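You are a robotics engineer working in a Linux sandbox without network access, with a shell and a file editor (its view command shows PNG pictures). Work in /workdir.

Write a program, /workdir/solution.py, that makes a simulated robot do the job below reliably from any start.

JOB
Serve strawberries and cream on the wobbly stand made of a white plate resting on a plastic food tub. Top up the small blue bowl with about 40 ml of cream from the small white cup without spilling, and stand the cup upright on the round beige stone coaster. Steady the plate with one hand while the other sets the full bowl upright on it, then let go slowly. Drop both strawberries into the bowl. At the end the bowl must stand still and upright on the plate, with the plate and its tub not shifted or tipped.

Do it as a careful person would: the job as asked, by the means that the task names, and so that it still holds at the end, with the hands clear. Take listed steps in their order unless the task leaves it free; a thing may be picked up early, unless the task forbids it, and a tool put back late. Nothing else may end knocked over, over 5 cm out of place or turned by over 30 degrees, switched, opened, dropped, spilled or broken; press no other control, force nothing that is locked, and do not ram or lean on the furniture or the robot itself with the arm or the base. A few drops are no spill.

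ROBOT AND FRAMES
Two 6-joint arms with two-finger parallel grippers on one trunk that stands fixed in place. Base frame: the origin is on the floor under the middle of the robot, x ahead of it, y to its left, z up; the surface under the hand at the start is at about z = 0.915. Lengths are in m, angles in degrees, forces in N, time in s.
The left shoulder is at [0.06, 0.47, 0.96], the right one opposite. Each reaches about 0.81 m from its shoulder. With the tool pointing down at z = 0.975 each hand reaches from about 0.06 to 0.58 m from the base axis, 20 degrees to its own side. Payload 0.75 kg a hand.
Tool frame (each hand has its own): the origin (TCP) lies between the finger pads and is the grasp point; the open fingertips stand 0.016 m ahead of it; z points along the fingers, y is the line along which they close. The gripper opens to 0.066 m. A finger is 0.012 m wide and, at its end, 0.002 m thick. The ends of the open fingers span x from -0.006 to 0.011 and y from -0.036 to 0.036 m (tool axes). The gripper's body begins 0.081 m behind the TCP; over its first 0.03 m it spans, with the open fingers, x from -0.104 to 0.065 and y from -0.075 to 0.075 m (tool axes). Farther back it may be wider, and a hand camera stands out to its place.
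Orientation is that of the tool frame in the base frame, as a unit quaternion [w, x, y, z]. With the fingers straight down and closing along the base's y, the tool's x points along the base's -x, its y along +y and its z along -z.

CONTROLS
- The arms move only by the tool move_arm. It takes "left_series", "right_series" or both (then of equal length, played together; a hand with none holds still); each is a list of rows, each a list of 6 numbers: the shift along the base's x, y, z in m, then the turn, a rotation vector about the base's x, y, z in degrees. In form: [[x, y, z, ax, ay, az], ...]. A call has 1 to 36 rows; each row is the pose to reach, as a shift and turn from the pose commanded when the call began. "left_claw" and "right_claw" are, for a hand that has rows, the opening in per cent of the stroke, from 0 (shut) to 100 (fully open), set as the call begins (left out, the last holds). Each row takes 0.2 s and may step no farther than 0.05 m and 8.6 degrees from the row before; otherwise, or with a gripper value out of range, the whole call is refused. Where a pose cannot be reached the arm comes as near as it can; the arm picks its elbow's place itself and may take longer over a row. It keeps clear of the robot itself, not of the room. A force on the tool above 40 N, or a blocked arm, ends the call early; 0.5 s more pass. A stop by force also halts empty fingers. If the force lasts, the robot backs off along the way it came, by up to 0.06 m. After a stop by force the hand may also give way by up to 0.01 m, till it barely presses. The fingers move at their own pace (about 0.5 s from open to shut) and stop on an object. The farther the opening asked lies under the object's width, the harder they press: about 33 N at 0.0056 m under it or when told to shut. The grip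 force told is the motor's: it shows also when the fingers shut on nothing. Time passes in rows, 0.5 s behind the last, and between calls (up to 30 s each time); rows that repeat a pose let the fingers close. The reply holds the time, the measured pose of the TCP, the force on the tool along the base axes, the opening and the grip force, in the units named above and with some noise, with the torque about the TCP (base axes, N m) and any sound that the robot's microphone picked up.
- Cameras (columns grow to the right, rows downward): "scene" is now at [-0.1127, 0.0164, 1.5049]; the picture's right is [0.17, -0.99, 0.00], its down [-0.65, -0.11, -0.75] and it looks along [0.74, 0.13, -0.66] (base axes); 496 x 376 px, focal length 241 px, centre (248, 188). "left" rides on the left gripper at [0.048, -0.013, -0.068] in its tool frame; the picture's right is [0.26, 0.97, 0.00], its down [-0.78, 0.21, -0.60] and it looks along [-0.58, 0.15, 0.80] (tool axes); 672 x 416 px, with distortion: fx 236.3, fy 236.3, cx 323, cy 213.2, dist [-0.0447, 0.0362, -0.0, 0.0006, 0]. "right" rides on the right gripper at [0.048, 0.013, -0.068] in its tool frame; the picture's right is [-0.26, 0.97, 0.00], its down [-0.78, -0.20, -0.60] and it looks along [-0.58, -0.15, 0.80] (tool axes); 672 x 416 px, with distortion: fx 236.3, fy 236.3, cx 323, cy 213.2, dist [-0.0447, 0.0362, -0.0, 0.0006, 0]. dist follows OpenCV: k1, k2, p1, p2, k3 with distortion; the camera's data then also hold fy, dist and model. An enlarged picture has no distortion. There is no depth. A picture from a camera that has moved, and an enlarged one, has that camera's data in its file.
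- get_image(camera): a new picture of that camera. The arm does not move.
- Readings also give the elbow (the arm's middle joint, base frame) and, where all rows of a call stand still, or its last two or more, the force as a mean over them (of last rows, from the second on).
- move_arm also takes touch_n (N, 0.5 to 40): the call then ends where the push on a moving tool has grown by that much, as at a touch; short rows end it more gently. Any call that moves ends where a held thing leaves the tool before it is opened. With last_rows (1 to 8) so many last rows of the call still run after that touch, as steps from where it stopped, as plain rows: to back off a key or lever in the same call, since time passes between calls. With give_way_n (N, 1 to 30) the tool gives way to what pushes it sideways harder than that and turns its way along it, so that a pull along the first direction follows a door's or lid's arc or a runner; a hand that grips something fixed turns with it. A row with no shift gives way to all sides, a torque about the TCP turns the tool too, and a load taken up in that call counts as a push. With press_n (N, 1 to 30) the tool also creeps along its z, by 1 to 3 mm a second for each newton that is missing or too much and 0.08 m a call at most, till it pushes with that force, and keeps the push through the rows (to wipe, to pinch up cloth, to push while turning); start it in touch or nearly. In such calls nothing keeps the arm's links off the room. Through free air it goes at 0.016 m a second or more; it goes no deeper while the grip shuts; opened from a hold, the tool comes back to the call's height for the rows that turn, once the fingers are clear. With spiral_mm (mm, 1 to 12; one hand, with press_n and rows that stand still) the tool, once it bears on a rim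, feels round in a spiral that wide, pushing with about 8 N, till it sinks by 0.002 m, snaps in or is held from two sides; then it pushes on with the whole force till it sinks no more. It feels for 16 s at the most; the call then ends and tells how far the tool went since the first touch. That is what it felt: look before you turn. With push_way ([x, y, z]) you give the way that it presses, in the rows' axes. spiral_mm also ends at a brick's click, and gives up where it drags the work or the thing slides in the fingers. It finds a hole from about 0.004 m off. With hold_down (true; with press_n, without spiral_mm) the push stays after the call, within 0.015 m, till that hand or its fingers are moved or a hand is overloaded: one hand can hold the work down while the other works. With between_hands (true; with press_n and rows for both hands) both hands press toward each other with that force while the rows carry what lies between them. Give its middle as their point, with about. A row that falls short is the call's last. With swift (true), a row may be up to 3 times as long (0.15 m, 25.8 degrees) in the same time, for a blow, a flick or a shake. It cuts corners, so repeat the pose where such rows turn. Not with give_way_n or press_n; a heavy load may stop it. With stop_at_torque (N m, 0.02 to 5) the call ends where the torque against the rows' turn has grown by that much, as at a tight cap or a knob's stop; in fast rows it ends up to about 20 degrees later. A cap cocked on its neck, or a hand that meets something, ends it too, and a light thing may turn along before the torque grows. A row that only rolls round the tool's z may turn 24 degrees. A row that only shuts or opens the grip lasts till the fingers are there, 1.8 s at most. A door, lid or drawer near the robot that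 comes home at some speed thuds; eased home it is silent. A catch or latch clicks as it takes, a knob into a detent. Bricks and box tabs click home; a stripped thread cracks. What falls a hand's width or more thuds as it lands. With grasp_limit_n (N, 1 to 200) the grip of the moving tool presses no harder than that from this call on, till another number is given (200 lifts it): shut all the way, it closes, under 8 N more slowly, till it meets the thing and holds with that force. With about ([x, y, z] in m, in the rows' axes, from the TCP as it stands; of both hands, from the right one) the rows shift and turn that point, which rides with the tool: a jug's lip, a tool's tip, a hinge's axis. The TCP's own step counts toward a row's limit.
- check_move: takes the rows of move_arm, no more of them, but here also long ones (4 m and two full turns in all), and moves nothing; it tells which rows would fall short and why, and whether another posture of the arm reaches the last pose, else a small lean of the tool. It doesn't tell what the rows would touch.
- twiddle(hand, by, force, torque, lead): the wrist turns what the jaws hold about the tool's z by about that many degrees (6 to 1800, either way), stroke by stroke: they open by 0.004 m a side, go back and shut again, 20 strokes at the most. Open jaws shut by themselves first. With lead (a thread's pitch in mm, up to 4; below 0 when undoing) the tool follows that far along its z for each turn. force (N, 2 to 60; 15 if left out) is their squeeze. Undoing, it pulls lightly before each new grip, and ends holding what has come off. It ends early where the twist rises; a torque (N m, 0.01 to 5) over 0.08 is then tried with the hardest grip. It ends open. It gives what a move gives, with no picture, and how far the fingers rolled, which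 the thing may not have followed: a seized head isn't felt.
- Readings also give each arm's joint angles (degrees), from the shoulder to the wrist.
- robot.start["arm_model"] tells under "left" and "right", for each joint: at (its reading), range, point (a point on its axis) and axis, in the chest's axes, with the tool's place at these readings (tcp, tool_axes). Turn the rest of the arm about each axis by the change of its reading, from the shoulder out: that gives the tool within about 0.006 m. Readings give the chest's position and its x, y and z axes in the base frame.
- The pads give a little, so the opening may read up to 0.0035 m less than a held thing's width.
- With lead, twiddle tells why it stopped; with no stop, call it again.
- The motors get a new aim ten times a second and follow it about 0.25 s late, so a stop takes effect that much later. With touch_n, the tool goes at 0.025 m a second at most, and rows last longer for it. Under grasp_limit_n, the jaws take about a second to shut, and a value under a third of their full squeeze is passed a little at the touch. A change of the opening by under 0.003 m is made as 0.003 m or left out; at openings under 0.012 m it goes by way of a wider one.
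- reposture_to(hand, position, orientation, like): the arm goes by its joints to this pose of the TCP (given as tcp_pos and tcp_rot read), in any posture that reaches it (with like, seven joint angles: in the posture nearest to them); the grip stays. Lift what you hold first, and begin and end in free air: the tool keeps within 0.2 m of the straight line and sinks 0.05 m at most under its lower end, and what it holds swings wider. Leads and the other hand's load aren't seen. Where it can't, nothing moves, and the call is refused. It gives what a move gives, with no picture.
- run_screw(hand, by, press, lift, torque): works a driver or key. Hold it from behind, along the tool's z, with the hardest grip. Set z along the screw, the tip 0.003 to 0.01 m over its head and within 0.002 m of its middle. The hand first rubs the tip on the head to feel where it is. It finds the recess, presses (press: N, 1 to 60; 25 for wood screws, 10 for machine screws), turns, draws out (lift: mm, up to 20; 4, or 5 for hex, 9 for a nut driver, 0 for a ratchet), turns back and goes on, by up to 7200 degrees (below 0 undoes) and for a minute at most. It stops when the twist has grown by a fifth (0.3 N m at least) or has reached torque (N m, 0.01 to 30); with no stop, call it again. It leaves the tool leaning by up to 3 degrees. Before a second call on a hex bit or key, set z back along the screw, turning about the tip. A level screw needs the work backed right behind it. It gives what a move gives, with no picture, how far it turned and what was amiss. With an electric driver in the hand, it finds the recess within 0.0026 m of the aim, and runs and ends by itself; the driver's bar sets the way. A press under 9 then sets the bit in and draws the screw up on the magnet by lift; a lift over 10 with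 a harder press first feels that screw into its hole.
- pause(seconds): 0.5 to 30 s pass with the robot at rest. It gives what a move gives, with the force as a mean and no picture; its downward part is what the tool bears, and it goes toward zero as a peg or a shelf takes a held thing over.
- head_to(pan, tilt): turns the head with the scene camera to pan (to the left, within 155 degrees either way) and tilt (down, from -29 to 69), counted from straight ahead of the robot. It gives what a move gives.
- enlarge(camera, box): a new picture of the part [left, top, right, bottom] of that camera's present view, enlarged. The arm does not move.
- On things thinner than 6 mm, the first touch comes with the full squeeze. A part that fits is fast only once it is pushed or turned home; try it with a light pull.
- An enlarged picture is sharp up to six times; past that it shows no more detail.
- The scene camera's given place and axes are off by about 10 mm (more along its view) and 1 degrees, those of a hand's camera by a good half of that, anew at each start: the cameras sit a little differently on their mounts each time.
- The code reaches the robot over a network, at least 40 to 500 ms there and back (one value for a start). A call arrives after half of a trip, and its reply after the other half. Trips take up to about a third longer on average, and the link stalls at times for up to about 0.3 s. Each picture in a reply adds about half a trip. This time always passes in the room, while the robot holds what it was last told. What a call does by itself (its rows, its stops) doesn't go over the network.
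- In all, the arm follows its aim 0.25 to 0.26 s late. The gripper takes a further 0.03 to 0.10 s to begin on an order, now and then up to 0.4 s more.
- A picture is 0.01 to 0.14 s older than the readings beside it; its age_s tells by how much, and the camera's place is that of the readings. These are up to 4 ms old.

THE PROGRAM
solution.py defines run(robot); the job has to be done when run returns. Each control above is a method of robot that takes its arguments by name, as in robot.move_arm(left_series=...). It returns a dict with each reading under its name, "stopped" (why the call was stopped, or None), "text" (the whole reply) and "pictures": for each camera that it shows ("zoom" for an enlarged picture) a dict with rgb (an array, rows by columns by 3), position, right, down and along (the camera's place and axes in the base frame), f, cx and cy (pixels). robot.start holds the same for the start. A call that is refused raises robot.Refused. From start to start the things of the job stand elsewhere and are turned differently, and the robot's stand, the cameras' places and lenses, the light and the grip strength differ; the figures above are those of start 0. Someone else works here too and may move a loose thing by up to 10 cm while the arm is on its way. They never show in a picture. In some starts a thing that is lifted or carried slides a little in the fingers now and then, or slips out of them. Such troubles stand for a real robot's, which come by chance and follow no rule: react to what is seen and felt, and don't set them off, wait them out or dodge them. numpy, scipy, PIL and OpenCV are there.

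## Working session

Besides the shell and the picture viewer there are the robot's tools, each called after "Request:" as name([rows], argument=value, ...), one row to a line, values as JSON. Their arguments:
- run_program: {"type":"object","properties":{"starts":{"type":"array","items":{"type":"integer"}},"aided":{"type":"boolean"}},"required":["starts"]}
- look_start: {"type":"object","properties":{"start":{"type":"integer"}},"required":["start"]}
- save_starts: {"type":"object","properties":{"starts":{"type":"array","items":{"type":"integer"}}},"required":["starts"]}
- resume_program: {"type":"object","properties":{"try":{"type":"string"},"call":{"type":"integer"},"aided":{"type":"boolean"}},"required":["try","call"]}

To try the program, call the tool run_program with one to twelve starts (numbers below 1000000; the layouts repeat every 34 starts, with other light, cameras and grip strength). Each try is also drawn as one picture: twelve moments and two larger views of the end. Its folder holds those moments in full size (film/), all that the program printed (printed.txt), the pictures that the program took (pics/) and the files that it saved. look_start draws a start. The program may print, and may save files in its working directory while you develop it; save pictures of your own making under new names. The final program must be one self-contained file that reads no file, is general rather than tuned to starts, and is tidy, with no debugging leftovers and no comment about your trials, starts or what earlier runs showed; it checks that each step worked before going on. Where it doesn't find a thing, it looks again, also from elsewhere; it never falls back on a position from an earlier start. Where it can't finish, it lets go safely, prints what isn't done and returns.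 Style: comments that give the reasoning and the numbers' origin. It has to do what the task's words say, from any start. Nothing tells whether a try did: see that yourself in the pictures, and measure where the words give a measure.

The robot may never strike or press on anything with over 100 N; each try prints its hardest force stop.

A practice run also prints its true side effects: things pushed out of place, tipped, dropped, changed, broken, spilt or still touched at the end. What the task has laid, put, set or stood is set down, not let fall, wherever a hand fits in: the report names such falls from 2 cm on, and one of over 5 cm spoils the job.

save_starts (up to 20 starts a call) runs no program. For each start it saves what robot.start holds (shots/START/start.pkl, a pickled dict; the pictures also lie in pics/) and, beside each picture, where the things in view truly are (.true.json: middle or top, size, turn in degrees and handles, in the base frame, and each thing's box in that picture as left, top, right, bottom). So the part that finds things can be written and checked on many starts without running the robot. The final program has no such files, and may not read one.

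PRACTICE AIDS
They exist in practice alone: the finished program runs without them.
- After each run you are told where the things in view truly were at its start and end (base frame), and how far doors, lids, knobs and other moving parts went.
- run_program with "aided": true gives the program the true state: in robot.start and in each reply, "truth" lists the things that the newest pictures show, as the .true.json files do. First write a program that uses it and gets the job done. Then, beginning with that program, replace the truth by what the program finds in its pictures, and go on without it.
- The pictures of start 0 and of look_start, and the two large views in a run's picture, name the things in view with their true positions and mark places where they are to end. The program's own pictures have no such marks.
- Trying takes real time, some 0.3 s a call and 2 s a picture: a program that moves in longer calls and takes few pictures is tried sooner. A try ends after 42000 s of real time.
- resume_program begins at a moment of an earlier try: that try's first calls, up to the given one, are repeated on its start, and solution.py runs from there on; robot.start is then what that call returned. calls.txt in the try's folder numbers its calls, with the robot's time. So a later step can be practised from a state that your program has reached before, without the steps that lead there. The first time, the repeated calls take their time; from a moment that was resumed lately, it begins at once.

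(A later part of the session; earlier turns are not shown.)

```bash
cd /workdir && sed -n 331,660p dev/p5_job.py
```

```text
        ready = max(tilt_that_keeps(self.to_keep + amount, 0) - rad(14), 0.0)
        way = POURS[self.pick(self.rate_pours(arm.load, scene.bowl.foot))]

        def pose(tilt):
            return pouring_pose(arm.load, scene.bowl.foot, way, np.asarray(tilt))

        def tip(start, end):
            arm.follow(lambda t: inverse(arm.shoulder, *pose(start + (end - start) * t)), CARRY)

        tcp, rot = pose(0.0)
        self.travel(arm, tcp + UP * 0.025, rot)
        arm.way_out = tcp + UP * 0.025, rot
        scene.review(scene.bowl.foot)
        arm.check_load()
        scene.sight(arm, scene.bowl)
        arm.reach(*pose(0.0), CLOSE, 0.003)
        tip(0.0, ready)
        arm.check_load()
        scene.sight(arm, scene.bowl)
        arm.reach(*pose(ready), CLOSE)
        fractions = np.concatenate([eased(17), np.ones(5), 1 - eased(12)])
        arm.send(inverse(arm.shoulder, *pose(ready + (steepest - ready) * fractions)))
        self.poured = True
        tip(ready, 0.0)
        self.withdraw(arm)

    def missing(self):
        return PORTION - volume(BOWL_INSIDE, self.first_level, self.level)

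    def needs_cream(self):
        return self.missing() > 6e-6  # within 6 ml is "about" right, and so little could not be poured cleanly

    def make_room_to_pour(self):
        """Where the bowl stands too tight to pour into, stand it on a freer part of the counter."""
        arm, scene = self.right, self.scene
        if not arm.holds(scene.bowl):
            if not arm.load:
                self.find(scene.cup)
            grip = arm.load or cup_grip(scene.cup, self.cup_grasps()[0])
            if self.rate_pours(grip, scene.bowl.foot).max() > TOO_TIGHT:
                return
            if arm.load:
                self.set_down(arm, scene.coaster, *around(scene.coaster.seat, 0.011))
            self.take_bowl(COUNTER)
        spots, straight = self.free_spots(arm), POURS[np.all(POURS[:, 1:] == 0, 1)]
        merits = self.rate_pours(cup_grip(scene.cup, rad(45)), spots[:, None, None], straight).max(1)
        crowding = sum(np.maximum(0.15 - apart(spots, item.foot), 0) for item in (scene.cup, scene.coaster))
        self.set_down(arm, None, spots, 5 * apart(spots, arm.load_pose()[0]) + 50 * crowding - merits)
        self.tuck(arm)
        self.find(scene.bowl)

    def top_up_bowl(self):
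        arm, scene = self.right, self.scene
        self.find(scene.plate, scene.coaster, scene.bowl)
        if self.to_keep is None:
            self.find(scene.cup)
            self.first_level = self.level = self.read_level(scene.bowl, BOWL_INSIDE)
            self.to_keep = volume(CUP_INSIDE, CUP_INSIDE[0, 1], self.read_level(scene.cup, CUP_INSIDE)) - PORTION
        while self.needs_cream():
            if not self.poured:
                if self.to_keep < -PORTION / 2:
                    raise Trouble("the cup has run out of cream")
                self.make_room_to_pour()
                self.take_cup()
                self.pour(self.missing())
            if arm.load:
                self.stand_aside(arm, scene.bowl, 0.01)
            self.level = self.read_level(scene.bowl, BOWL_INSIDE)
            self.to_keep -= self.missing()
            self.poured = False
        print(f"Poured {(PORTION - self.missing()) * 1e6:.0f} ml of cream.")

    def stand_cup(self):
        arm, cup, coaster = self.right, self.scene.cup, self.scene.coaster
        within = COASTER.radius - CUP.profile[0, 0] - 0.005
        if not coaster.bears(cup.foot, within):
            self.take_cup()
            self.find(coaster)
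            self.set_down(arm, coaster, *around(coaster.seat, 0.011))
        self.tuck(arm)
        self.find(cup)
        if not coaster.bears(cup.foot, within):
            raise Trouble("the cup does not stand on the coaster")

    # The plate and the bowl

    def choose_plate_pinch(self):
        """The fingers lie flat on the flange, the camera above it; they may come in slantwise."""
        arm, plate = self.left, self.scene.plate
        slants = rad([0, -15, 15, -30, 30])
        rots = turn(Z, AZIMUTHS[:, None]) @ turn(Y, FLANGE_SLOPE) @ turn(Z, slants) @ aim(0, 0, -np.pi / 2)
        tcps = plate.foot + UP * 0.0168 - 0.086 * heading(AZIMUTHS[:, None]) - rots @ PAD
        choice = self.pick(rate(arm, way_in(tcps, rots, [0, 0.025, 0.05]), arm.hand(0.04),
                                self.scene.obstacles(arm, plate)) - slants ** 2)
        return tcps[choice], rots[choice]

    def steady_plate(self):
        arm, scene = self.left, self.scene
        self.introduce(arm)
        tcp, rot = self.choose_plate_pinch()
        arm.grip(0.04)
        # From the level of the rim its outline is a thin line, so the first looks are from above.
        above = tcp - 0.07 * rot[:, Z] + UP * 0.08
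        self.travel(arm, above, rot)
        scene.review(tcp)
        scene.sight(arm, scene.plate)
        arm.way_out, arm.approach_opening = (above, rot), 0.04
        for distance, height in ((0.05, 0.035), (0.045, 0), (0.028, 0)):
            arm.reach(tcp - distance * rot[:, Z] + UP * height, rot, CLOSE)
            scene.sight(arm, scene.plate)
        arm.way_out = tcp - 0.045 * rot[:, Z], rot
        arm.grip(0.022)
        for speed in (CLOSE, CREEP):
            arm.reach(tcp, rot, speed, 0.001)
            self.glance(arm, scene.plate)
        arm.reach(tcp, rot, CREEP, 0.0008)
        # A light squeeze lets the plate lie as it does, rather than as the pads do.
        arm.grip(0, limit=6, seconds=2.4)
        if not 0.002 < arm.opening < 0.009:  # the flange is 4 mm thick
            raise Trouble("the fingers did not close on the plate")
        self.steadying = True

    def release_plate(self):
        arm = self.left
        if self.steadying:
            self.steadying = False
            arm.let_go(0.022)
            arm.line(*arm.way_out, CREEP)
            arm.way_out = arm.tcp + UP * 0.07, arm.rot
            self.withdraw(arm)

    def clear_of_plate(self):
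        """Where the bowl can rise past the plate's rim."""
        bowl, plate = self.scene.bowl, self.scene.plate
        missing = (PLATE.radius + BOWL.radius + 0.025 - apart(bowl.foot, plate.foot)) * (bowl.foot[Z] < plate.foot[Z])
        return bowl.foot + max(missing, 0) * heading(bearing(bowl.foot - plate.foot))

    def choose_bowl_grasp(self):
        arm, scene, options = self.right, self.scene, []
        depth = np.clip(BOWL.height - self.level - 0.004, 0.014, 0.021)  # the tips stay out of the cream
        hand, obstacles = arm.hand(RIM_OPENING), scene.obstacles(arm, scene.bowl)
        raised = self.clear_of_plate() + UP * np.array([0.01, 0.11])[:, None]
        for side in (-1, 1):
            for pitch in rad([50, 60, 70, 80, 90]):
                load = rim_pinch(scene.bowl, pitch, side, depth)
                take = rate(arm, way_in(*load.tool_pose(scene.bowl.foot, turn(Z, AZIMUTHS)), [0, 0.04, 0.08]),
                            hand, obstacles)
                take += rate(arm, load.tool_pose(raised, turn(Z, AZIMUTHS[:, None])), hand, obstacles) / 2
                put = self.rate_places(arm, load, scene.plate.seat[None], RIM_OPENING, scene.plate)
                options.append((take.max() + put.max(), take, load))
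        _, take, load = max(options, key=lambda option: option[0])
        return AZIMUTHS[self.pick(take)], load

    def take_bowl(self, goal_height):
        arm, bowl = self.right, self.scene.bowl
        if arm.load:
            return
        self.find(bowl)
        self.introduce(arm)
        azimuth, load = self.choose_bowl_grasp()
        axes, clear = turn(Z, azimuth), self.clear_of_plate()
        self.approach(arm, bowl, *load.tool_pose(bowl.foot, axes), RIM_OPENING, [0.08, 0.05, 0.025])
        arm.grip(0, seconds=1.2)
        foot = bowl.foot
        arm.hold(bowl, azimuth)
        arm.check_load(0.007)
        arm.reach(*arm.load.tool_pose(foot + UP * 0.008, axes), CREEP, 0.003)
        arm.check_load()
        arm.reach(*arm.load.tool_pose(clear + UP * 0.010, axes), CLOSE, 0.004)
        arm.way_out = arm.load.tool_pose(np.append(clear[:2], goal_height + HOVER), axes)
        self.withdraw(arm)
        arm.check_load()

    def serve_bowl(self):
        scene = self.scene
        plate, bowl = scene.plate, scene.bowl
        within = 0.015  # then it stands in the plate's well, and over the tub
        if not plate.bears(bowl.foot, within):
            self.find(plate)
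            if not self.steadying:
                self.steady_plate()
            self.take_bowl(plate.seat[Z])
            self.set_down(self.right, plate, plate.seat[None], np.zeros(1))
        self.tuck(self.right)
        self.release_plate()
        self.find(bowl)
        if not plate.bears(bowl.foot, within):
            raise Trouble("the bowl does not stand in the middle of the plate")

    # The strawberries

    def berry_grasps(self, arm, berry):
        """Merits and poses of the ways to take a strawberry where it is widest."""
        pitches = rad([45, 52, 60, 70, 80, 90])
        rots = aim(AZIMUTHS[:, None], pitches)
        tcps = berry.foot + UP * 0.014 - rots @ PAD
        merits = rate(arm, way_in(tcps, rots, [0, 0.045, 0.09]), arm.hand(BERRY_OPENING),
                      self.scene.obstacles(arm, berry))
        return merits - 0.5 * (pitches - rad(70)) ** 2, tcps, rots

    def take_berry(self, arm, berry):
        if arm.load:
            return
        self.find(berry)
        self.introduce(arm)
        merits, tcps, rots = self.berry_grasps(arm, berry)
        choice = self.pick(merits)
        self.approach(arm, berry, tcps[choice], rots[choice], BERRY_OPENING, [0.09, 0.045])
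        arm.grip(0, limit=3, seconds=2.4)  # soft food keeps a dent from 7 N on
        if not 0.018 < arm.opening < 0.042:
            raise Trouble("the fingers did not close on the strawberry")
        arm.hold(berry, 0.0)
        self.withdraw(arm)
        arm.check_load()

    def drops(self, arm):
        """Merits and poses with the pads in the bowl's mouth: the lower and the more central, the better."""
        bowl = self.scene.bowl
        spots, costs = around(bowl.top, 0.012)
        pitches, lifts = rad([16, 25, 35, 50, 65]), np.array([0, 0.01, 0.02])
        rots = aim(AZIMUTHS[:, None], pitches)
        # Flatter fingers must stay higher to clear the near rim.
        heights = lifts[:, None, None] + np.maximum(0.024 - 0.028 * np.tan(pitches), 0.002)
        tcps = spots[:, None, None, None] + UP * heights[..., None] - rots @ PAD
        poses = tcps[..., None, :] + UP * [[0], [HOVER]], rots[..., None, :, :]
        merits = rate(arm, poses, arm.hand(0.045), self.scene.obstacles(arm, bowl))
        return merits - costs[:, None, None, None] - 30 * heights, tcps, rots

    def drop_berry(self, arm):
        scene = self.scene
        merits, tcps, rots = self.drops(arm)
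        choice = self.pick(merits)
        tcp, rot = tcps[choice], rots[choice[2:]]
        self.travel(arm, tcp + UP * HOVER, rot)
        arm.way_out = tcp + UP * HOVER, rot
        for height in (0.02, 0):
            scene.sight(arm, scene.bowl)
            arm.reach(tcp + UP * height, rot, CLOSE, 0.003)
        arm.check_load()
        berry, arm.load = arm.load.item, None
        arm.grip(0.045, limit=3)
        self.withdraw(arm)
        # One that has bounced out would lie on the plate or beside it.
        berry.shape = FALLEN_BERRY
        berry.foot = scene.seek(self.head, berry, scene.bowl.foot, 0.2)
        if berry.foot is not None:
            raise Trouble("the strawberry has missed the bowl")
        scene.berries.remove(berry)

    def add_berry(self):
        """The strawberries lie on the left. Where that hand can't reach the bowl, it passes them to the right."""
        berry = self.scene.berries[0]
        self.find(self.scene.bowl)
        server, helper = self.arms
        if self.drops(server)[0].max() < self.drops(helper)[0].max() - DETOUR:
            server, helper = helper, server
        if not (server.load or helper.load):
            self.find(berry)
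            if self.berry_grasps(server, berry)[0].max() < self.berry_grasps(helper, berry)[0].max() - DETOUR:
                self.tuck(server)
                self.take_berry(helper, berry)
        if helper.load:
            spots = self.free_spots(helper)
            gaps = apart(spots, self.scene.plate.foot) - PLATE.radius
            self.set_down(helper, None, spots, 5 * apart(spots, server.shoulder) + 30 * np.maximum(0.09 - gaps, 0))
        self.tuck(helper)
        self.take_berry(server, berry)
        self.drop_berry(server)

    # Beginning and ending

    def survey(self):
        """Draw each hand straight back to its shoulder, which needs no map; turn it aside, and look."""
        for arm in self.arms:
            arm.sync()
            start, goal = arm.joints, TUCKED[arm.side]
            folded = np.array([start[0], *goal[1:5], start[5]])
            arm.follow(lambda t: start + (folded - start) * t[:, None], FREE)
            arm.follow(lambda t: folded + (goal - folded) * t[:, None], FREE)
        for item in self.scene.items():
            self.scene.locate(item)
        self.scene.find_television()
        self.find(*self.scene.items())

    def inspect(self):
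        """With the hands clear, see that all still holds; redo what does not."""
        scene = self.scene
        was = scene.plate.foot
        for arm in self.arms:
            self.tuck(arm)
        scene.plate.sure = scene.bowl.sure = scene.cup.sure = False
        self.find(scene.plate, scene.bowl, scene.cup)
        if apart(scene.plate.foot, was) > MOVED:
            print(f"The plate has shifted by {apart(scene.plate.foot, was) * 1000:.0f} mm.")
        self.stand_cup()
        self.serve_bowl()
        self.tuck(self.left)

    def give_up(self):
        """Stand whatever is held on a free part of the counter, and take the hands away."""
        self.release_plate()
        for arm in self.arms:
            if arm.load:
                self.withdraw(arm)
                spots = self.free_spots(arm)
                self.set_down(arm, None, spots, apart(spots, arm.tcp))
            self.tuck(arm)


def run(robot):
    job = Job(robot)
    steps = [(job.survey, "finding the things"),
             (job.top_up_bowl, "topping up the bowl"),
             (job.stand_cup, "standing the cup on the coaster"),
             (job.serve_bowl, "setting the bowl on the plate"),
             (job.add_berry, "dropping the first strawberry in"),
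             (job.add_berry, "dropping the second strawberry in"),
             (job.inspect, "checking the result")]
    for k, (step, _) in enumerate(steps):
        if not job.attempt(step):
            job.attempt(job.give_up)
            print("Not done:", ", ".join(name for _, name in steps[k:]) + ".")
            return
    print("The strawberries and cream are served.")
```

```bash
cd /workdir && cat dev/p2_vision.py
```

```text
# ------------------------------------------------------------------ vision

# Colour measures, as weights on the logarithms of red, green and blue. Their
# steps across an edge do not depend on exposure or colour cast.
LIGHT = (0.33, 0.34, 0.33)
DARK = (-0.2, -0.2, -0.2)
WHITE = (-0.4, 0, 1)
COOL = (-1, 0, 1)
TEAL = (-1, 0.5, 0.5)
RED = (0.6, -0.3, -0.3)
BEIGE = (-0.6, 2.4, -1.4)
ANY = (0, 0, 0)  # stands for a change of any kind, where the background is unknown


class View:
    """An undistorted picture and the place of its camera."""

    def __init__(self, picture):
        self.rgb = picture["rgb"]
        self.logs = np.log(cv2.GaussianBlur(self.rgb.astype(np.float32), (0, 0), 0.8) + 12)
        self.eye = np.array(picture["position"], float)
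        self.axes = Rotation.from_matrix([picture[k] for k in ("right", "down", "along")]).as_matrix()
        self.focal = picture["f"]
        self.centre = np.array([picture["cx"], picture["cy"]]) - 0.5
        self.size = np.array(self.rgb.shape[1::-1])
        self.covered = np.zeros(self.rgb.shape[:2], np.uint8)  # where the robot is in the way

    def placed(self, eye, axes):
        view = copy.copy(self)
        view.eye, view.axes = eye, axes
        return view

    def moved(self, change, pivot):
        """The camera shifted by change[:3] and turned by change[3:] about the pivot."""
        rot = spin(change[3:])
        return self.placed(pivot + change[:3] + rot @ (self.eye - pivot), self.axes @ rot.T)

    def depth(self, points):
        return (points - self.eye) @ self.axes[Z]

    def project(self, points):
        local = (points - self.eye) @ self.axes.T
        return local[..., :2] / np.maximum(local[..., 2:], 1e-3) * self.focal + self.centre

    def shows(self, pixels):
        inside = np.all((pixels > 2) & (pixels < self.size - 3), -1)
        return inside & (sample(self.covered, pixels) == 0)

    def cover(self, points, border):
        """Mark the hull of these points, and a border round it, as hidden."""
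        points = points[self.depth(points) > 0.005]
        if len(points) > 2:
            hull = cv2.convexHull(np.clip(self.project(points), -2e4, 2e4).astype(np.int32))
            width = 2 * border * self.focal / np.median(self.depth(points))
            cv2.fillConvexPoly(self.covered, hull, 1)
            cv2.polylines(self.covered, [hull], True, 1, int(np.clip(width, 1, 100)))

    def cover_balls(self, centres, radii):
        depths = self.depth(centres)
        for pixel, depth, radius in zip(self.project(centres), depths, radii):
            if depth > 0.1:
                cv2.circle(self.covered, tuple(int(v) for v in pixel), int(radius * self.focal / depth), 1, -1)


def sample(image, pixels):
    """The image's values at any array of pixel places."""
    places = np.clip(pixels, -1, 1e4).astype(np.float32).reshape(len(pixels), -1, 2)
    values = cv2.remap(image, places, None, cv2.INTER_LINEAR, borderMode=cv2.BORDER_REPLICATE)
    return values.reshape(pixels.shape[:-1] + image.shape[2:])


# An edge is (colour measure, points, tangents, outward directions); the
# measure is higher on its inner side. A model is a function that gives the
# edges which show from an eye's place.

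def segment(colour, start, end, outward, count):
    start, end = np.array(start, float), np.array(end, float)
    return (colour, np.linspace(start, end, count), np.tile(end - start, (count, 1)), np.tile(outward, (count, 1)))


def arc(colour, radius, height, angles, inward=False):
    out = heading(angles)
    return colour, out * radius + UP * height, heading(angles + np.pi / 2), -out if inward else out


ROUGH = 0.00025  # how far a true outline strays from its model, unless a shape says more


class Round:
    """An upright round thing, given by (radius, height) pairs from its foot up."""

    def __init__(self, name, profile, colour, rim=None, glazed=False, rough=ROUGH):
        self.name, self.profile, self.colour, self.rough = name, np.array(profile), colour, rough
        self.rim = rim  # inner radius of a rim that shows as a light ring
        self.glazed = glazed
        self.radius = self.profile[:, 0].max()
        self.top_radius, self.height = profile[-1]
        self.size = np.hypot(self.radius, self.height / 2)

    def edges(self, eye, spacing=None):
        """The outline: it runs where faces toward the eye meet faces away from it."""
        count = int(2 * np.pi * self.radius / spacing) if spacing else 96
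        angles = bearing(eye) + 2 * np.pi * np.arange(count) / count
        if self.glazed and eye[Z] - self.height > np.tan(rad(60)) * (apart(eye, 0) - self.top_radius):
            # From so steeply above, the wall mirrors what is around it, and only the rim shows.
            return [arc(self.colour, self.top_radius, self.height, angles)]
        facing = np.full(count, eye[Z] < 0)
        edges = []
        for (r0, z0), (r1, z1) in zip(self.profile[:-1], self.profile[1:]):
            flare = (r1 - r0) / (z1 - z0)
            limit = (r0 + flare * (eye[Z] - z0)) / max(apart(eye, 0), 1e-6)
            below, facing = facing, np.cos(angles - bearing(eye)) > limit
            if abs(limit) < 1:
                steps = max(1, int((z1 - z0) * count / (2 * np.pi * self.radius)))
                ends = [np.array([r0, 0, z0]) + np.array([r1 - r0, 0, z1 - z0]) * f
                        for f in (0.45 / steps, 1 - 0.5 / steps)]
                for rot in turn(Z, bearing(eye) + np.array([-1, 1]) * np.arccos(limit)):
                    edges.append(segment(self.colour, rot @ ends[0], rot @ ends[1], rot @ [1, 0, -flare], steps))
            edges.append(self.crease(r0, z0, angles[facing != below], eye))
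        from_above = eye[Z] > self.height
        if self.rim and eye[Z] > self.height + 0.15 * apart(eye, 0):
            edges.append(arc(LIGHT, self.top_radius, self.height, angles))
            edges.append(arc(LIGHT, self.rim, self.height, angles, inward=True))
        else:
            edges.append(self.crease(self.top_radius, self.height, angles[facing != from_above], eye))
        return edges

    def crease(self, radius, height, angles, eye):
        colour, points, tangents, _ = arc(self.colour, radius, height, angles)
        return colour, points, tangents, points - UP * self.height / 2

    def at(self, foot, rot=np.eye(3)):
        return lambda eye: [(colour, foot + points @ rot.T, tangents @ rot.T, outward @ rot.T)
                            for colour, points, tangents, outward in self.edges((eye - foot) @ rot)]

    def surface(self, foot, rot=np.eye(3)):
        rings = [arc(None, r, z, np.arange(24) * np.pi / 12)[1] for r, z in self.profile]
        return foot + np.concatenate(rings) @ rot.T


# The things' shapes, measured by fitting these outlines to close pictures.
CUP = Round("cup", [(0.022, 0), (0.030, 0.020), (0.028, 0.050)], COOL, rim=0.0248)
BOWL = Round("bowl", [(0.0357, 0), (0.0437, 0.060)], TEAL, glazed=True, rough=0.00035)
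COASTER = Round("coaster", [(0.049, 0.006), (0.049, 0.007)], BEIGE, rough=0.0004)
PLATE = Round("plate", [(0.092, 0.0165), (0.092, 0.0195)], WHITE, rough=0.00035)
BERRY = Round("strawberry", [(0.010, 0), (0.0162, 0.006), (0.0155, 0.017), (0.0035, 0.036)], RED, rough=0.0009)
# One that has slipped from the fingers may lie any way round, so it counts as a rough ball.
FALLEN_BERRY = Round("strawberry", [(0.007, 0), (0.0155, 0.008), (0.0155, 0.020), (0.007, 0.029)], RED, rough=0.0017)
TUB_HEIGHT = 0.063  # with its lid; the plate's foot is this far above the counter
TUB_RADIUS = 0.082  # to the lid's corners
PLATE_FLOOR = 0.0065  # above the plate's foot
FLANGE_SLOPE = rad(13.5)
BOWL_FLARE = np.arctan2(BOWL.top_radius - BOWL.profile[0, 0], BOWL.height)
BOWL_WALL = 0.002
# The vessels' hollows, as (radius, height) pairs.
BOWL_INSIDE = BOWL.profile - [BOWL_WALL, 0]
CUP_INSIDE = np.array([(0.020, 0.003), (0.0268, 0.020), (CUP.rim, CUP.height)])


def inner_radius(inside, height):
    return np.interp(height, inside[:, 1], inside[:, 0])


def volume(inside, low, high):
    return np.pi * np.mean(inner_radius(inside, np.linspace(low, high, 50)) ** 2) * (high - low)


def television_edges(corner):
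    """Left and lower edge of the screen; corner is on the counter below them."""
    return lambda eye: [
        segment(DARK, corner + [0.012, 0, 0.07], corner + [0.012, 0, 0.2], [0, 1, 0], 25),
        segment(DARK, corner + [-0.012, -0.004, 0.04], corner + [-0.012, -0.2, 0.04], -UP, 25)]


def television_blocks(corner, leeway):
    """Screen, power button, the bulge on its back and its left foot, measured in pictures."""
    return [block(corner, [-0.014, -0.58, 0.04], [0.014, 0.003, 0.362], 0.028 + leeway),
            block(corner, [-0.008, 0, 0.08], [0.008, 0.012, 0.1], 0.028 + leeway),
            block(corner, [-0.047, -0.50, 0.055], [0, -0.08, 0.228], 0.028 + leeway),
            block(corner, [-0.097, -0.04, 0], [0.097, -0.008, 0.016], 0.015 + leeway),
            block(corner, [-0.055, -0.05, 0], [0.055, -0.02, 0.045], 0.015 + leeway)]


def finger_corners(sign, opening):
    """Corners of a finger's end, and the directions of its long edges."""
    y = sign * opening / 2
    return (np.array([0.0083, y, TIP]), np.array([-0.0014, y, TIP]),
            np.array([0.214, sign * 0.42, -1]), np.array([-0.34, sign * 0.09, -1]))


def finger_edges(opening):
    edges = []
    for sign in (-1, 1):
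        near, far, outer, inner = finger_corners(sign, opening)
        back = near + [0, sign * 0.002, 0]
        edges += [segment(DARK, back + 0.002 * outer, back + 0.014 * outer, [1, 0.3 * sign, 0.5], 10),
                  segment(DARK, 0.85 * near + 0.15 * far, 0.15 * near + 0.85 * far, [0, -sign, 0], 8),
                  segment(DARK, far + 0.002 * inner, far + 0.014 * inner, [0, -sign, 0], 10)]
    return lambda eye: edges


def finger_hull(sign, opening):
    near, far, outer, inner = finger_corners(sign, opening)
    inner_face = [1, 0, 1]
    return np.array([near, far, near + [0, sign * 0.002, 0], near + 0.05 * outer, far + 0.07 * inner,
                     near + 0.05 * outer * inner_face, far + 0.07 * inner * inner_face])


def trace(view, model):
    """The model's points that show: colours, places, pixels and outward normals."""
    edges = model(view.eye)
    colours = np.concatenate([np.tile(edge[0], (len(edge[1]), 1)) for edge in edges])
    points, tangents, outward = (np.concatenate([edge[k] for edge in edges]) for k in (1, 2, 3))
    pixels = view.project(points)
    along = view.project(points + 1e-4 * tangents) - pixels
    normals = along[:, ::-1] * [1, -1] / (np.linalg.norm(along, axis=1, keepdims=True) + 1e-12)
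    normals *= np.sign(np.sum(normals * (view.project(points + 1e-4 * outward) - pixels), 1))[:, None]
    ahead = view.depth(points) > 0.02
    return colours[ahead], points[ahead], pixels[ahead], normals[ahead]


def step(colours, inner, outer):
    """How far each point's own colour measure falls from inner to outer; points run along the first axis."""
    fall = inner - outer
    return np.where(colours.any(1)[:, None], np.einsum("pc,pkc->pk", colours, fall),
                    np.sqrt(np.mean(fall ** 2, -1)))


def match_outline(view, colours, pixels, normals, reach, gap):
    """Where the outline, shifted up to reach and scaled a little, has most contrast."""
    steps = np.arange(-int(reach / gap) - 1, int(reach / gap) + 2) * gap
    shifts = np.stack(np.meshgrid(steps, steps), -1).reshape(-1, 2)
    shifts = shifts[np.linalg.norm(shifts, axis=1) <= reach + gap / 2]
    some = slice(None, None, 1 + len(pixels) // 110)
    middle = pixels.mean(0)
    best = (-np.inf, pixels)
    for scale in 1.035 ** np.array([0, -1, 1, -2, 2, -3, 3, -4, 4]):
        scaled = middle + (pixels - middle) * scale
        spots, across = scaled[some, None] + shifts, gap * normals[some, None]
        inner, outer, beyond = (sample(view.logs, spots + k * across) for k in (-1, 1, 2))
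        # The step must last beyond the edge: a thin line is no outline.
        contrast = np.minimum(step(colours[some], inner, outer), step(colours[some], inner, beyond))
        score = (np.clip(contrast, -0.1, 0.2) * view.shows(spots)).mean(0)
        if score.max() > best[0]:
            best = (score.max(), scaled + shifts[score.argmax()])
    return best[1]


def nearest_edges(view, colours, pixels, normals, reach, per_mm):
    """Distance along each normal to a falling edge, and its height; that is 0 where there is none."""
    line = int(3 + 1.6 * per_mm)  # half the width, in samples, of the painted line on the plate's rim
    offsets = np.arange(-int(2 * reach) - 3 - 2 * line, int(2 * reach) + 4 + 2 * line) / 2
    spots = pixels[:, None] + normals[:, None] * offsets[:, None]
    along = normals[:, None, ::-1] * [1, -1]
    profile = sum(sample(view.logs, spots + k * along) for k in (-1, 0, 1)) / 3
    on_plate = np.all(colours == WHITE)
    if on_plate:
        profile = ndimage.grey_closing(profile, (1, 2 * line + 1, 1))
    profile = profile[:, 2 * line:-2 * line]
    fall = step(colours, profile[:, :-4], profile[:, 4:])
    before, here, after = fall[:, :-2], fall[:, 1:-1], fall[:, 2:]
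    offsets = offsets[2 * line + 3:-2 * line - 3]
    peaks = (here >= before) & (here > after) & (here > (0.04 if on_plate else 0.015))
    # Strength counts, but a faint edge close by beats a strong one far off.
    score = peaks * np.sqrt(np.clip(here, 0, 0.3)) * np.exp(-0.8 * (offsets / reach) ** 2)
    pick = np.arange(len(pixels)), score.argmax(1)
    a, b, c = before[pick], here[pick], after[pick]
    distance = offsets[pick[1]] + 0.25 * (a - c) / np.minimum(a - 2 * b + c, -1e-9) * peaks[pick]
    return distance, b * peaks[pick] * view.shows(pixels + normals * distance[:, None])


class Fit:
    """Fits a camera's place to a model's edges: one step of a Kalman filter.

    view_of maps a parameter vector to a placed view; mean and cov are what was
    known of it before. The outline is sought within `search` pixels, `tries` times.
    Afterwards `support` is the share of the `seen` points that lie on an edge;
    `score` also weighs how strong these edges are.
    """

    def __init__(self, view_of, model, mean, cov, search, rough=ROUGH, tries=1):
        self.view_of, self.model, self.prior, self.prior_info = view_of, model, mean, np.linalg.inv(cov)
        self.mean, self.cov = mean, cov
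        self.support = self.seen = self.score = self.score_unmoved = 0.0
        view = view_of(mean)
        _, points, pixels, _ = trace(view, model)
        if len(points) < 12:
            return
        self.seen = view.shows(pixels).mean()
        self.per_mm = 1e-3 * view.focal / np.median(view.depth(points))
        self.noise = max(0.6, 1000 * rough * self.per_mm)  # in pixels
        self.fine = 2.4 * self.noise
        gap = max(1.3 * self.per_mm, self.fine)
        self.settle(mean, 1.5 * self.fine)
        self.score_unmoved = self.score
        # A search only shifts and scales the outline; places drawn from the prior give it other shapes.
        draws = np.random.default_rng(0).multivariate_normal(mean, cov, tries - 1)
        for start in [mean, *draws]:
            self.search(start, search, max(gap, search / 20))
            self.search(self.mean, 4 * gap, gap)
            if self.support > 0.85:
                break

    def search(self, mean, reach, gap):
        view = self.view_of(mean)
        colours, points, pixels, normals = trace(view, self.model)
        if len(points) >= 12:
            targets = match_outline(view, colours, pixels, normals, reach, gap)
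            shown = view.shows(targets)
            self.settle(self.solve(mean, points[shown], targets[shown], normals[shown], 2 * gap)[0], 3 * gap)

    def settle(self, mean, first_reach):
        """Draw the outline to ever nearer edges; keep the result if it is the best so far."""
        for reach in np.geomspace(first_reach, self.fine, 6):
            view = self.view_of(mean)
            colours, points, pixels, normals = trace(view, self.model)
            if len(points) < 12:
                return
            distance, height = nearest_edges(view, colours, pixels, normals, reach, self.per_mm)
            found = height > 0
            if found.sum() < 10:
                return
            mean, cov = self.solve(mean, points[found], (pixels + normals * distance[:, None])[found],
                                   normals[found], reach / 3)
        shown = view.shows(pixels)
        height = height * shown * (np.abs(distance) < 0.7 * self.fine)
        score = np.sqrt(np.minimum(height, 0.15)).mean()
        # A squared distance of 30 from the prior is far beyond chance for the five things an outline tells.
        if score > self.score and (mean - self.prior) @ self.prior_info @ (mean - self.prior) < 30:
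            self.mean, self.cov, self.score = mean, cov, score
            self.seen, self.support = shown.mean(), np.count_nonzero(height) / max(shown.sum(), 1)

    def solve(self, mean, points, targets, normals, tolerance):
        def misses(x):
            return np.sum((self.view_of(x).project(points) - targets) * normals, 1)

        for _ in range(3):
            miss = misses(mean)
            slope = np.stack([(misses(mean + 1e-6 * e) - miss) / 1e-6 for e in np.eye(len(mean))], 1)
            # Neighbouring points err alike, so only every fourth counts as news.
            weight = 0.25 / self.noise ** 2 / (1 + (miss / tolerance) ** 2)
            cov = np.linalg.inv(self.prior_info + slope.T @ (slope * weight[:, None]))
            mean = mean - cov @ (self.prior_info @ (mean - self.prior) + slope.T @ (weight * miss))
        return mean, cov

    def holds(self, support, seen=0.35):
        return self.support >= support and self.seen >= seen


def spread(*sigmas):
    return np.diag(np.square(sigmas))


def fit_standing(view, model, search, rough=ROUGH):
    """The fit of a thing that stands upright at a known height; it gives the thing's shift."""
    return Fit(lambda x: view.placed(view.eye - x, view.axes), model, np.zeros(3), spread(0.03, 0.03, 0.002),
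               search, rough)


def cream_level(view, foot, inside):
    """Height of the cream's edge on a vessel's far wall, or None where that is hidden.

    The cream is lighter than either vessel's wall. The median along the wall
    is not misled by drops that cling to it.
    """
    rim_radius, rim_height = inside[-1]
    heights = np.arange(0.005, rim_height - 0.003, 0.00025)
    angles = bearing(foot - view.eye) + rad(np.linspace(-45, 45, 31))
    wall = foot + heading(angles)[:, None] * inner_radius(inside, heights)[:, None] + UP * heights[:, None]
    at_rim = wall + (view.eye - wall) * ((rim_height - heights) / (view.eye[Z] - foot[Z] - heights))[:, None]
    pixels = view.project(wall)
    shown = view.shows(pixels) & (apart(at_rim, foot) < rim_radius - 0.001)
    light = np.ma.masked_array(sample(view.logs, pixels) @ LIGHT, ~shown)
    fall = light[:, :-8] - light[:, 8:]
    fall = np.ma.median(fall, 0).filled(0) * (fall.count(0) >= 10)
    near = slice(max(fall.argmax() - 8, 0), fall.argmax() + 9)
    if fall.max() < 0.05 or not fall[near].all():
        return None
    return np.average(heights[4:-4][near], weights=np.maximum(fall[near] - fall.max() / 3, 0))


def band(values, low, high, soft):
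    return np.clip((values - low) / soft + 0.5, 0, 1) * np.clip((high - values) / soft + 0.5, 0, 1)


def counter_grid(height, step):
    """Places on the part of the counter that the arms can reach."""
    x, y = np.meshgrid(np.arange(0.24, 0.86, step), np.arange(-0.66, 0.66, step), indexing="ij")
    return np.stack([x, y, np.full_like(x, height)], -1)


def likeness(view, thing):
    """How much each pixel looks like the thing, from 0 to 1.

    Colours are taken against the counter's own, which removes exposure and
    colour cast. The bands enclose what the things showed in varied light.
    """
    pixels = view.project(counter_grid(COUNTER, 0.02).reshape(-1, 3))
    logs = sample(view.logs, pixels)[view.shows(pixels)]
    logs = logs[logs.mean(1) > np.median(logs.mean(1)) - 0.3]
    red, green, blue = np.moveaxis(view.logs - np.median(logs, 0), -1, 0)
    light, warm, yellow = (red + green + blue) / 3, red - blue, green - (red + blue) / 2
    if thing is PLATE:
        return band(light, 0.08, 9, 0.1) * band(warm, -9, -0.16, 0.1)
    if thing is CUP:
        return band(light, -0.45, 9, 0.2) * band(warm, -0.5, -0.12, 0.08)
    if thing is BOWL:
        return band(light, -1.3, 0, 0.2) * band(warm, -9, -0.35, 0.15) * band(yellow, 0.04, 9, 0.04)
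    if thing is COASTER:
        return band(light, -0.3, 9, 0.2) * band(warm, -0.12, 0.45, 0.08) * band(yellow, 0.028, 9, 0.03)
    if thing in (BERRY, FALLEN_BERRY):
        return band(warm, 0.5, 9, 0.3) * band(light, -1.2, 9, 0.2)
    return band(light, -9, -1.1, 0.4)  # the television


def peaks(grid, score, least, separation, count):
    found = []
    score = score.copy()
    while len(found) < count and score.max() > least:
        found.append(grid.reshape(-1, 3)[score.argmax()])
        score[apart(grid, found[-1]) < separation] = -1
    return found


def candidates(view, thing, height):
    """Likely feet of the thing: its colour inside its outline, and not around it."""
    like = cv2.GaussianBlur(likeness(view, thing).astype(np.float32), (0, 0), 0.7)
    feet = counter_grid(height, 0.008)
    eye = view.eye - feet.mean((0, 1))
    edges = thing.edges(np.array([apart(eye, 0), 0, eye[Z]]), thing.radius / 4)
    outline = np.concatenate([edge[1] for edge in (edges[:-1] if thing.rim else edges)])
    middle = UP * thing.profile[:, 1].mean()
    to_eye = flip(turn(Z, bearing(view.eye - feet)))

    def share(scale):
        pixels = view.project(feet[..., None, :] + (middle + (outline - middle) * scale) @ to_eye)
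        return (sample(like, pixels) * view.shows(pixels)).mean(-1)

    border = 0.008 / thing.radius
    score = (share(1 - min(border, 0.35)) + share(0.6)) / 2 - share(1 + 1.4 * border)
    return peaks(feet, score, 0.15, 0.035, 4)


def television_corner(view):
    """The screen's lower left corner: dark right of and above it, light around it."""
    like = likeness(view, None).astype(np.float32)
    corners = counter_grid(COUNTER, 0.006)
    score = 1.0
    for _, points, _, outward in television_edges(np.zeros(3))(view.eye):
        inner, outer = (sample(like, view.project(corners[..., None, :] + (points + k * outward)[::2]))
                        for k in (-0.012, 0.012))
        score = score * np.maximum(inner - outer, 0).mean(-1)
    found = peaks(corners, score, 0.2, 0.05, 1)
    return found[0] if found else None
```

```bash
cd /workdir && cat dev/p1_geom.py dev/p4_map.py
```

```text
"""Serve strawberries and cream on a plate that rests on a food tub.

The head camera maps the counter. A planner with a ball model of the arms picks
grasps and paths that clear what was seen, above all the television beside the
cup. The hands lie some millimetres and degrees from where they are read, so
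every approach is steered by fitting the thing's outline in the hand's camera.
The cream is measured by how far its level rises in the bowl.

Lengths are in metres; angles are in radians unless a name says otherwise.
"""
import contextlib
import copy

import cv2
import numpy as np
from scipy import ndimage
from scipy.spatial.transform import Rotation

X, Y, Z = 0, 1, 2
UP = np.array([0.0, 0.0, 1.0])
rad = np.radians
COUNTER = 0.915  # height of the work surface, from the job's description


class Trouble(Exception):
    """A step did not work out; the message says what was seen or felt."""


# ---------------------------------------------------------------- geometry

def turn(axis, angle):
    """Rotation matrices about a base axis, for any array of angles."""
    angle = np.asarray(angle, float)
    i, j = (axis + 1) % 3, (axis + 2) % 3
    m = np.zeros(angle.shape + (3, 3))
    m[..., axis, axis] = 1
    m[..., i, i] = m[..., j, j] = np.cos(angle)
    m[..., j, i] = np.sin(angle)
    m[..., i, j] = -np.sin(angle)
    return m


def spin(vector):
    return Rotation.from_rotvec(vector).as_matrix()


def spin_between(start, end):
    """Rotation vector, in base axes, that takes one orientation to another."""
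    return Rotation.from_matrix(end @ flip(start)).as_rotvec()


def apply(rot, vector):
    return (rot @ np.asarray(vector, float)[..., None])[..., 0]


def flip(rot):
    return np.swapaxes(rot, -1, -2)


def heading(azimuth):
    return turn(Z, azimuth)[..., X]


def bearing(vector):
    return np.arctan2(vector[..., Y], vector[..., X])


def apart(a, b):
    """Distance as seen from above."""
    return np.linalg.norm((a - b)[..., :2], axis=-1)


def aim(azimuth, pitch, roll=0.0):
    """Tool orientation: fingers toward the azimuth, pitched below level."""
    return turn(Z, azimuth) @ turn(Y, np.pi / 2 + pitch) @ turn(Z, roll)


def eased(count):
    """Fractions of a move that starts and ends gently, so cream won't slosh."""
    return (1 - np.cos(np.pi * np.arange(1, count + 1) / count)) / 2


# -------------------------------------------------------------- kinematics

# Link lengths as in robot.start["arm_model"]. The joints here are waist,
# shoulder, elbow, forearm roll, wrist bend and wrist roll, none mirrored.
SHOULDER = {"left": np.array([0.06, 0.47, 0.96]), "right": np.array([0.06, -0.47, 0.96])}
UPPER_ARM, FOREARM, HAND = 0.3058, 0.300, 0.1997
KINK = rad(11.23)  # the elbow sits this far ahead of the upper arm's line
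# Inside the joint ranges. The wrist is also kept from unbent, where small turns of the
# tool need large ones of the joints, and the elbow from straight: the joints' friction
# reads as up to 22 N / sin(bend), which reaches the 40 N stop under 45 degrees.
Q_LOW = rad([-110, -95, 31, -165, 10, -160])
Q_HIGH = rad([110, 70, 170, 165, 127, 160])
Q_MARGIN = rad([8, 8, 15, 8, 8, 8])
STROKE = 0.066
TIP = 0.016  # the fingertips stand this far ahead of the TCP


def forward(shoulder, q):
    """Elbow, TCP and tool orientation for any array of joint angles."""
    q = np.moveaxis(np.asarray(q), -1, 0)
    waist = turn(Z, q[0])
    elbow = shoulder + UPPER_ARM * (waist @ turn(Y, q[1] + KINK))[..., Z]
    forearm = waist @ turn(Y, q[1] + q[2])
    rot = forearm @ turn(Z, q[3]) @ turn(Y, q[4]) @ turn(Z, q[5])
    return elbow, elbow + FOREARM * forearm[..., Z] + HAND * rot[..., Z], rot


def inverse(shoulder, tcp, rot):
    """Joint angles, elbow up; a pose out of reach gets a straight elbow."""
    wrist = tcp - HAND * rot[..., Z] - shoulder
    square = np.sum(wrist ** 2, -1)
    bend = np.arccos(np.clip((square - UPPER_ARM ** 2 - FOREARM ** 2) / (2 * UPPER_ARM * FOREARM), -1, 1))
    lean = (np.arctan2(apart(wrist, 0), wrist[..., Z])
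            - np.arctan2(FOREARM * np.sin(bend), UPPER_ARM + FOREARM * np.cos(bend)))
    m = flip(turn(Z, bearing(wrist)) @ turn(Y, lean + bend)) @ rot
    return np.stack([bearing(wrist), lean - KINK, bend + KINK, bearing(m[..., Z]),
                     np.arccos(np.clip(m[..., Z, Z], -1, 1)), np.arctan2(m[..., Z, Y], -m[..., Z, X])], -1)


def hand_balls(side, opening):
    """Balls (x, y, z, radius) in the tool frame that cover the hand.

    Sizes follow the robot's description and pictures of the gripper. The
    first TIP_BALLS are the finger ends, which go close to things on purpose.
    """
    finger = [(0.003, 0.001, 0.011, 0.006), (0.003, 0.003, -0.004, 0.009), (0.001, 0.007, -0.022, 0.014),
              (-0.012, 0.012, -0.045, 0.016), (0.012, 0.012, -0.045, 0.016),
              (-0.014, 0.014, -0.066, 0.018), (0.014, 0.014, -0.066, 0.018)]
    fingers = [(x, sign * (opening / 2 + y), z, r) for x, y, z, r in finger for sign in (-1, 1)]
    rail = [(x, y, -0.088, 0.021) for x in (-0.012, 0.012) for y in np.linspace(-0.054, 0.054, 5)]
    cameras = [(0.048, -0.013 if side == "left" else 0.013, -0.068, 0.016),
               (-0.08, 0, -0.1, 0.031), (-0.045, 0, -0.11, 0.022)]
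    wrist = [(0, 0, -0.12, 0.032), (0, 0, -0.16, 0.035), (0, 0, -0.2, 0.038)]
    return np.array(fingers + rail + cameras + wrist)


TIP_BALLS = 6
# Fraction of the way along the link, and radius.
FOREARM_BALLS = np.array([(0, 0.06), (0.15, 0.045), (0.3, 0.03), (0.42, 0.028), (0.54, 0.028),
                          (0.66, 0.036), (0.78, 0.04), (0.89, 0.04)])
UPPER_ARM_BALLS = np.array([(0.3, 0.05), (0.55, 0.05), (0.8, 0.05)])


def arm_balls(shoulder, q, hand):
    """Centres and radii, in the base frame, of the hand's and links' balls."""
    elbow, tcp, rot = forward(shoulder, q)
    elbow, wrist = elbow[..., None, :], (tcp - HAND * rot[..., Z])[..., None, :]
    centres = np.concatenate([tcp[..., None, :] + hand[:, :3] @ flip(rot),
                              elbow + (wrist - elbow) * FOREARM_BALLS[:, :1],
                              shoulder + (elbow - shoulder) * UPPER_ARM_BALLS[:, :1]], -2)
    return centres, np.concatenate([hand[:, 3], FOREARM_BALLS[:, 1], UPPER_ARM_BALLS[:, 1]])


# ---------------------------------------------------------------- planning
# An obstacle is a function that gives, for balls, the gap to it as a multiple
# of the margin wanted there: 1 is just enough "room", 0 is touching.

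def block(origin, low, high, margin):
    middle, half = np.add(low, high) / 2, np.subtract(high, low) / 2

    def room(centres, radii):
        out = np.abs(centres - origin - middle) - half
        return (np.linalg.norm(np.maximum(out, 0), axis=-1) + np.minimum(out.max(-1), 0) - radii) / margin
    return room


def post(foot, radius, height, margin):
    def room(centres, radii):
        side = apart(centres, foot) - radius
        above = np.abs(centres[..., Z] - foot[Z] - height / 2) - height / 2
        inside = np.minimum(np.maximum(side, above), 0)
        return (np.hypot(np.maximum(side, 0), np.maximum(above, 0)) + inside - radii) / margin
    return room


def ball_cluster(others, other_radii, margin):
    def room(centres, radii):
        square = np.sum(centres ** 2, -1)[..., None] - 2 * centres @ others.T + np.sum(others ** 2, -1)
        return ((np.sqrt(np.maximum(square, 0)) - other_radii).min(-1) - radii) / margin
    return room


def counter_top(margin):
    return lambda centres, radii: (centres[..., Z] - radii - COUNTER) / margin


def sparing(obstacle, count=TIP_BALLS):
    """The same obstacle, but free to the hand's first balls."""
    return lambda centres, radii: obstacle(centres[..., count:, :], radii[count:])


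def rooms(shoulder, q, hand, obstacles):
    """Room to each obstacle and, last, to the joint limits."""
    centres, radii = arm_balls(shoulder, q, hand)
    joints = (np.minimum(q - Q_LOW, Q_HIGH - q) / Q_MARGIN).min(-1)
    return np.stack([obstacle(centres, radii).min(-1) for obstacle in obstacles] + [joints], -1)


def merit(room):
    """Zero where all margins are kept with half as much again to spare."""
    return -np.sum(np.maximum(1.5 - room, 0) ** 2 + 8 * np.maximum(0.9 - room, 0) ** 2, -1)


LEAST_ROOM = 0.4  # less than this is within the errors of map and arm


def plan(shoulder, start, goal, spread, joints_of, hand, obstacles):
    """A smooth path from start to goal, as a function of the fraction done.

    The path is a cubic curve through whatever space joints_of maps to joint
    angles. Its two bulges are searched by the cross-entropy method.
    """
    def curve(bulges, t):
        t = t[:, None]
        return (start + (goal - start) * t + 3 * t * (1 - t) ** 2 * bulges[..., :1, :]
                + 3 * t ** 2 * (1 - t) * bulges[..., 1:, :])

    random = np.random.default_rng(0)
    for widening in (1, 2, 3):
        mean, width = np.zeros((2, len(start))), np.tile(spread, (2, 1)) * widening
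        best = mean
        for _ in range(9):
            tries = np.concatenate([best[None], random.normal(mean, width, (24 * widening + 16,) + mean.shape)])
            q = joints_of(curve(tries, np.linspace(0, 1, 24)))
            steps = np.diff(q, axis=1)
            cost = (np.sum(steps ** 2 * [2, 2, 2, 0.5, 0.5, 0.3], axis=(1, 2))
                    - merit(rooms(shoulder, q, hand, obstacles)).mean(1))
            elite = tries[np.argsort(cost)[:8]]
            best, mean, width = elite[0], elite.mean(0), 0.35 * width + 0.7 * elite.std(0)
        q = joints_of(curve(best, np.linspace(0, 1, 80)))
        room = rooms(shoulder, q, hand, obstacles)
        # A path can't have more room than its own ends have.
        needed = np.minimum(LEAST_ROOM, np.minimum(room[0], room[-1]) - 0.15)
        if np.all(room >= needed) and np.abs(np.diff(q, axis=0)).max() < rad(12):
            return lambda t: joints_of(curve(best, t))
    raise Trouble("there is no free way for the arm")


# --------------------------------------------------------------------- map

# Pan and tilt in degrees: first the view of the whole counter, then others.
HEAD_POSES = [(-8, 42), (-26, 46), (14, 46), (-8, 33)]
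MOVED = 0.006  # the head finds a thing again within a third of this


class Item:
    """A thing on the map: where its foot was last seen, and whether that is taken to hold."""

    def __init__(self, shape, floor=None):
        self.shape, self.name = shape, shape.name
        self.floor = floor  # how far above its foot other things stand on it
        self.foot, self.sure = None, False

    @property
    def model(self):
        return self.shape.at(self.foot)

    @property
    def top(self):
        return self.foot + UP * self.shape.height

    @property
    def seat(self):
        return self.foot + UP * self.floor

    def bears(self, foot, within):
        return foot is not None and abs(foot[Z] - self.seat[Z]) < 0.002 and apart(foot, self.foot) < within


class Scene:
    """Where the things stand, as the head camera sees them."""

    def __init__(self, head, arms):
        self.head, self.arms = head, arms
        self.plate, self.coaster = Item(PLATE, PLATE_FLOOR), Item(COASTER, COASTER.height)
        self.bowl, self.cup = Item(BOWL), Item(CUP)
        self.berries = [Item(BERRY), Item(BERRY)]  # those that are not in the bowl yet
        self.television = None
        self.levelled = False

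    def items(self):
        """The things that are not in a hand."""
        held = [arm.load.item for arm in self.arms if arm.load]
        return [item for item in (self.plate, self.coaster, self.bowl, self.cup, *self.berries) if item not in held]

    def standing(self, but=None):
        return [item for item in self.items() if item.foot is not None and item is not but]

    def obstacles(self, arm, target=None, leeway=0.0, over_counter=0.014):
        """What the arm must clear; the fingertips may come close to the target and the counter.

        The margins cover the map's error and the arm's sag; leeway adds to them.
        """
        def about(item, obstacle):
            return sparing(obstacle) if item is target else obstacle

        counter = counter_top(over_counter + leeway)
        found = [sparing(counter) if target else counter]
        for item in self.standing():
            lift = PLATE_FLOOR if item is self.plate else 0  # the plate's rim overhangs
            found.append(about(item, post(item.foot + UP * lift, item.shape.radius, item.shape.height - lift,
                                          0.012 + leeway)))
        if self.plate.foot is not None:
            found.append(about(self.plate, post(self.plate.foot - UP * TUB_HEIGHT, TUB_RADIUS, TUB_HEIGHT,
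                                                0.012 + leeway)))
        if self.television is not None:
            found += television_blocks(self.television, leeway)
        return found + [ball_cluster(*other.balls(), 0.03 + leeway) for other in self.arms if other is not arm]

    def hide(self, view, item, foot):
        """Mark what other things hide of an item at this foot."""
        for other in self.standing(but=item):
            if abs(other.top[Z] - foot[Z] - item.shape.height) > 0.015 and view.eye[Z] > other.top[Z]:
                in_front = other.top[Z] > foot[Z] + item.shape.height
            else:
                in_front = apart(view.eye, other.foot) < apart(view.eye, foot)
            if in_front and other is not self.coaster:
                view.cover(other.shape.surface(other.foot), 0.002)

    def fit(self, eye, item, guess, leeway):
        """Fit the item's outline near a guess, in an enlarged picture; the fit gives its shift."""
        model = item.shape.at(guess)
        view = eye.look(model, leeway)
        self.hide(view, item, guess)
        search = leeway * view.focal / view.depth(guess)
        if item is self.plate and not self.levelled:
            # The plate's known size and height tell how the head camera is truly tilted, and how high.
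            fit = Fit(lambda x: view.moved(x[2:] - [*x[:2], 0, 0, 0, 0], view.eye), model, np.zeros(8),
                      spread(0.05, 0.05, *[0.01] * 3, *[rad(1)] * 3), search, PLATE.rough, tries=4)
            self.levelled = fit.holds(0.75, 0.7)
            self.head.error += (fit.mean[2:].reshape(2, 3) @ view.axes.T).ravel() * self.levelled
            return fit
        return fit_standing(view, model, search, item.shape.rough)

    def measure(self, eye, item, guess, leeway):
        fit = self.fit(eye, item, guess, leeway)
        return guess + [*fit.mean[:2], 0] if fit.holds(0.65, 0.4) and fit.score > 0.13 * fit.seen else None

    def seek(self, eye, item, near=None, within=np.inf):
        """Search one camera's whole view for the item: on the plate, on the coaster, on the counter."""
        whole, others = eye.look(), self.standing(but=item)
        bearers = [other for other in others if other.floor and not item.floor]
        for other in others:
            if not other.floor:
                whole.cover(other.shape.surface(other.foot), 0.001)
        for bearer in (*bearers, None):
            if bearer is None and self.plate in others:
                whole.cover(PLATE.surface(self.plate.foot), 0.001)
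            height = bearer.seat[Z] if bearer else COUNTER + TUB_HEIGHT * (item is self.plate)
            for guess in candidates(whole, item.shape, height):
                if bearer and not bearer.bears(guess, bearer.shape.radius - 0.01):
                    continue
                if near is None or apart(guess, near) < within:
                    foot = self.measure(eye, item, guess, 0.022)
                    if foot is not None and all(other.floor or apart(foot, other.foot) > 0.02 for other in others):
                        return foot
        return None

    def locate(self, item):
        """Make sure of the item's place: where it was, else anywhere, with the head turned several ways."""
        self.head.turn_to(HEAD_POSES[0])
        foot = None if item.foot is None else self.measure(self.head, item, item.foot, 0.012)
        for angles in HEAD_POSES:
            if foot is None:
                self.head.turn_to(angles)
                foot = self.seek(self.head, item)
        self.head.turn_to(HEAD_POSES[0])
        item.sure = foot is not None
        if item.sure:
            item.foot = foot

    def review(self, spot):
        """Look whether a thing near a spot has been moved; what an arm hides counts as unmoved."""
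        for item in self.standing():
            if apart(item.foot, spot) < 0.2:
                foot = self.measure(self.head, item, item.foot, 0.012)
                if foot is None:
                    foot = self.seek(self.head, item, item.foot, 0.13)
                if foot is not None and apart(foot, item.foot) > MOVED:
                    item.foot = foot
                    raise Trouble(f"the {item.name} has been moved")

    def find_television(self):
        for angles in HEAD_POSES:
            self.head.turn_to(angles)
            corner = television_corner(self.head.look())
            if corner is not None:
                view = self.head.look(television_edges(corner), 0.04)
                fit = fit_standing(view, television_edges(corner), 0.03 * view.focal / view.depth(corner))
                self.television = corner + [*fit.mean[:2], 0] if fit.holds(0.5) else corner
                break
        self.head.turn_to(HEAD_POSES[0])

    def cream_in(self, item, inside):
        """The cream's level in a vessel as the head sees it, or None."""
        fit = self.fit(self.head, item, item.foot, 0.008)
        return cream_level(fit.view_of(fit.mean), item.foot, inside) if fit.holds(0.7, 0.6) else None

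    def sight(self, arm, item):
        """Correct the hand's place on the map by what its camera shows of the item; gives that picture."""
        if arm.landmark is not item:
            # The map errs from thing to thing, the more the farther they are apart.
            off = 0.003 + 0.025 * apart(item.foot, arm.looked_at)
            arm.doubt = arm.doubt + spread(off, off, 0.002, *[0] * 6)
        arm.landmark, arm.looked_at = item, item.foot
        leeway = 0.005 + 1.8 * arm.uncertainty(item.top)
        view = arm.look(item.model, leeway)
        self.hide(view, item, item.foot)
        if arm.load:
            view.cover(arm.load.item.shape.surface(*arm.load_pose()), 0.002)
        fit = Fit(lambda error: arm.mounted(view, error), item.model, arm.error, arm.doubt,
                  leeway * view.focal / np.linalg.norm(item.top - view.eye), item.shape.rough, tries=8)
        if not (fit.holds(0.6, 0.25) or fit.holds(0.75, 0.1)):
            raise Trouble(f"the {arm.side} camera does not show the {item.name} where it was")
        arm.error, arm.doubt = fit.mean, fit.cov + DRIFT / 20
        return fit.view_of(fit.mean)
```

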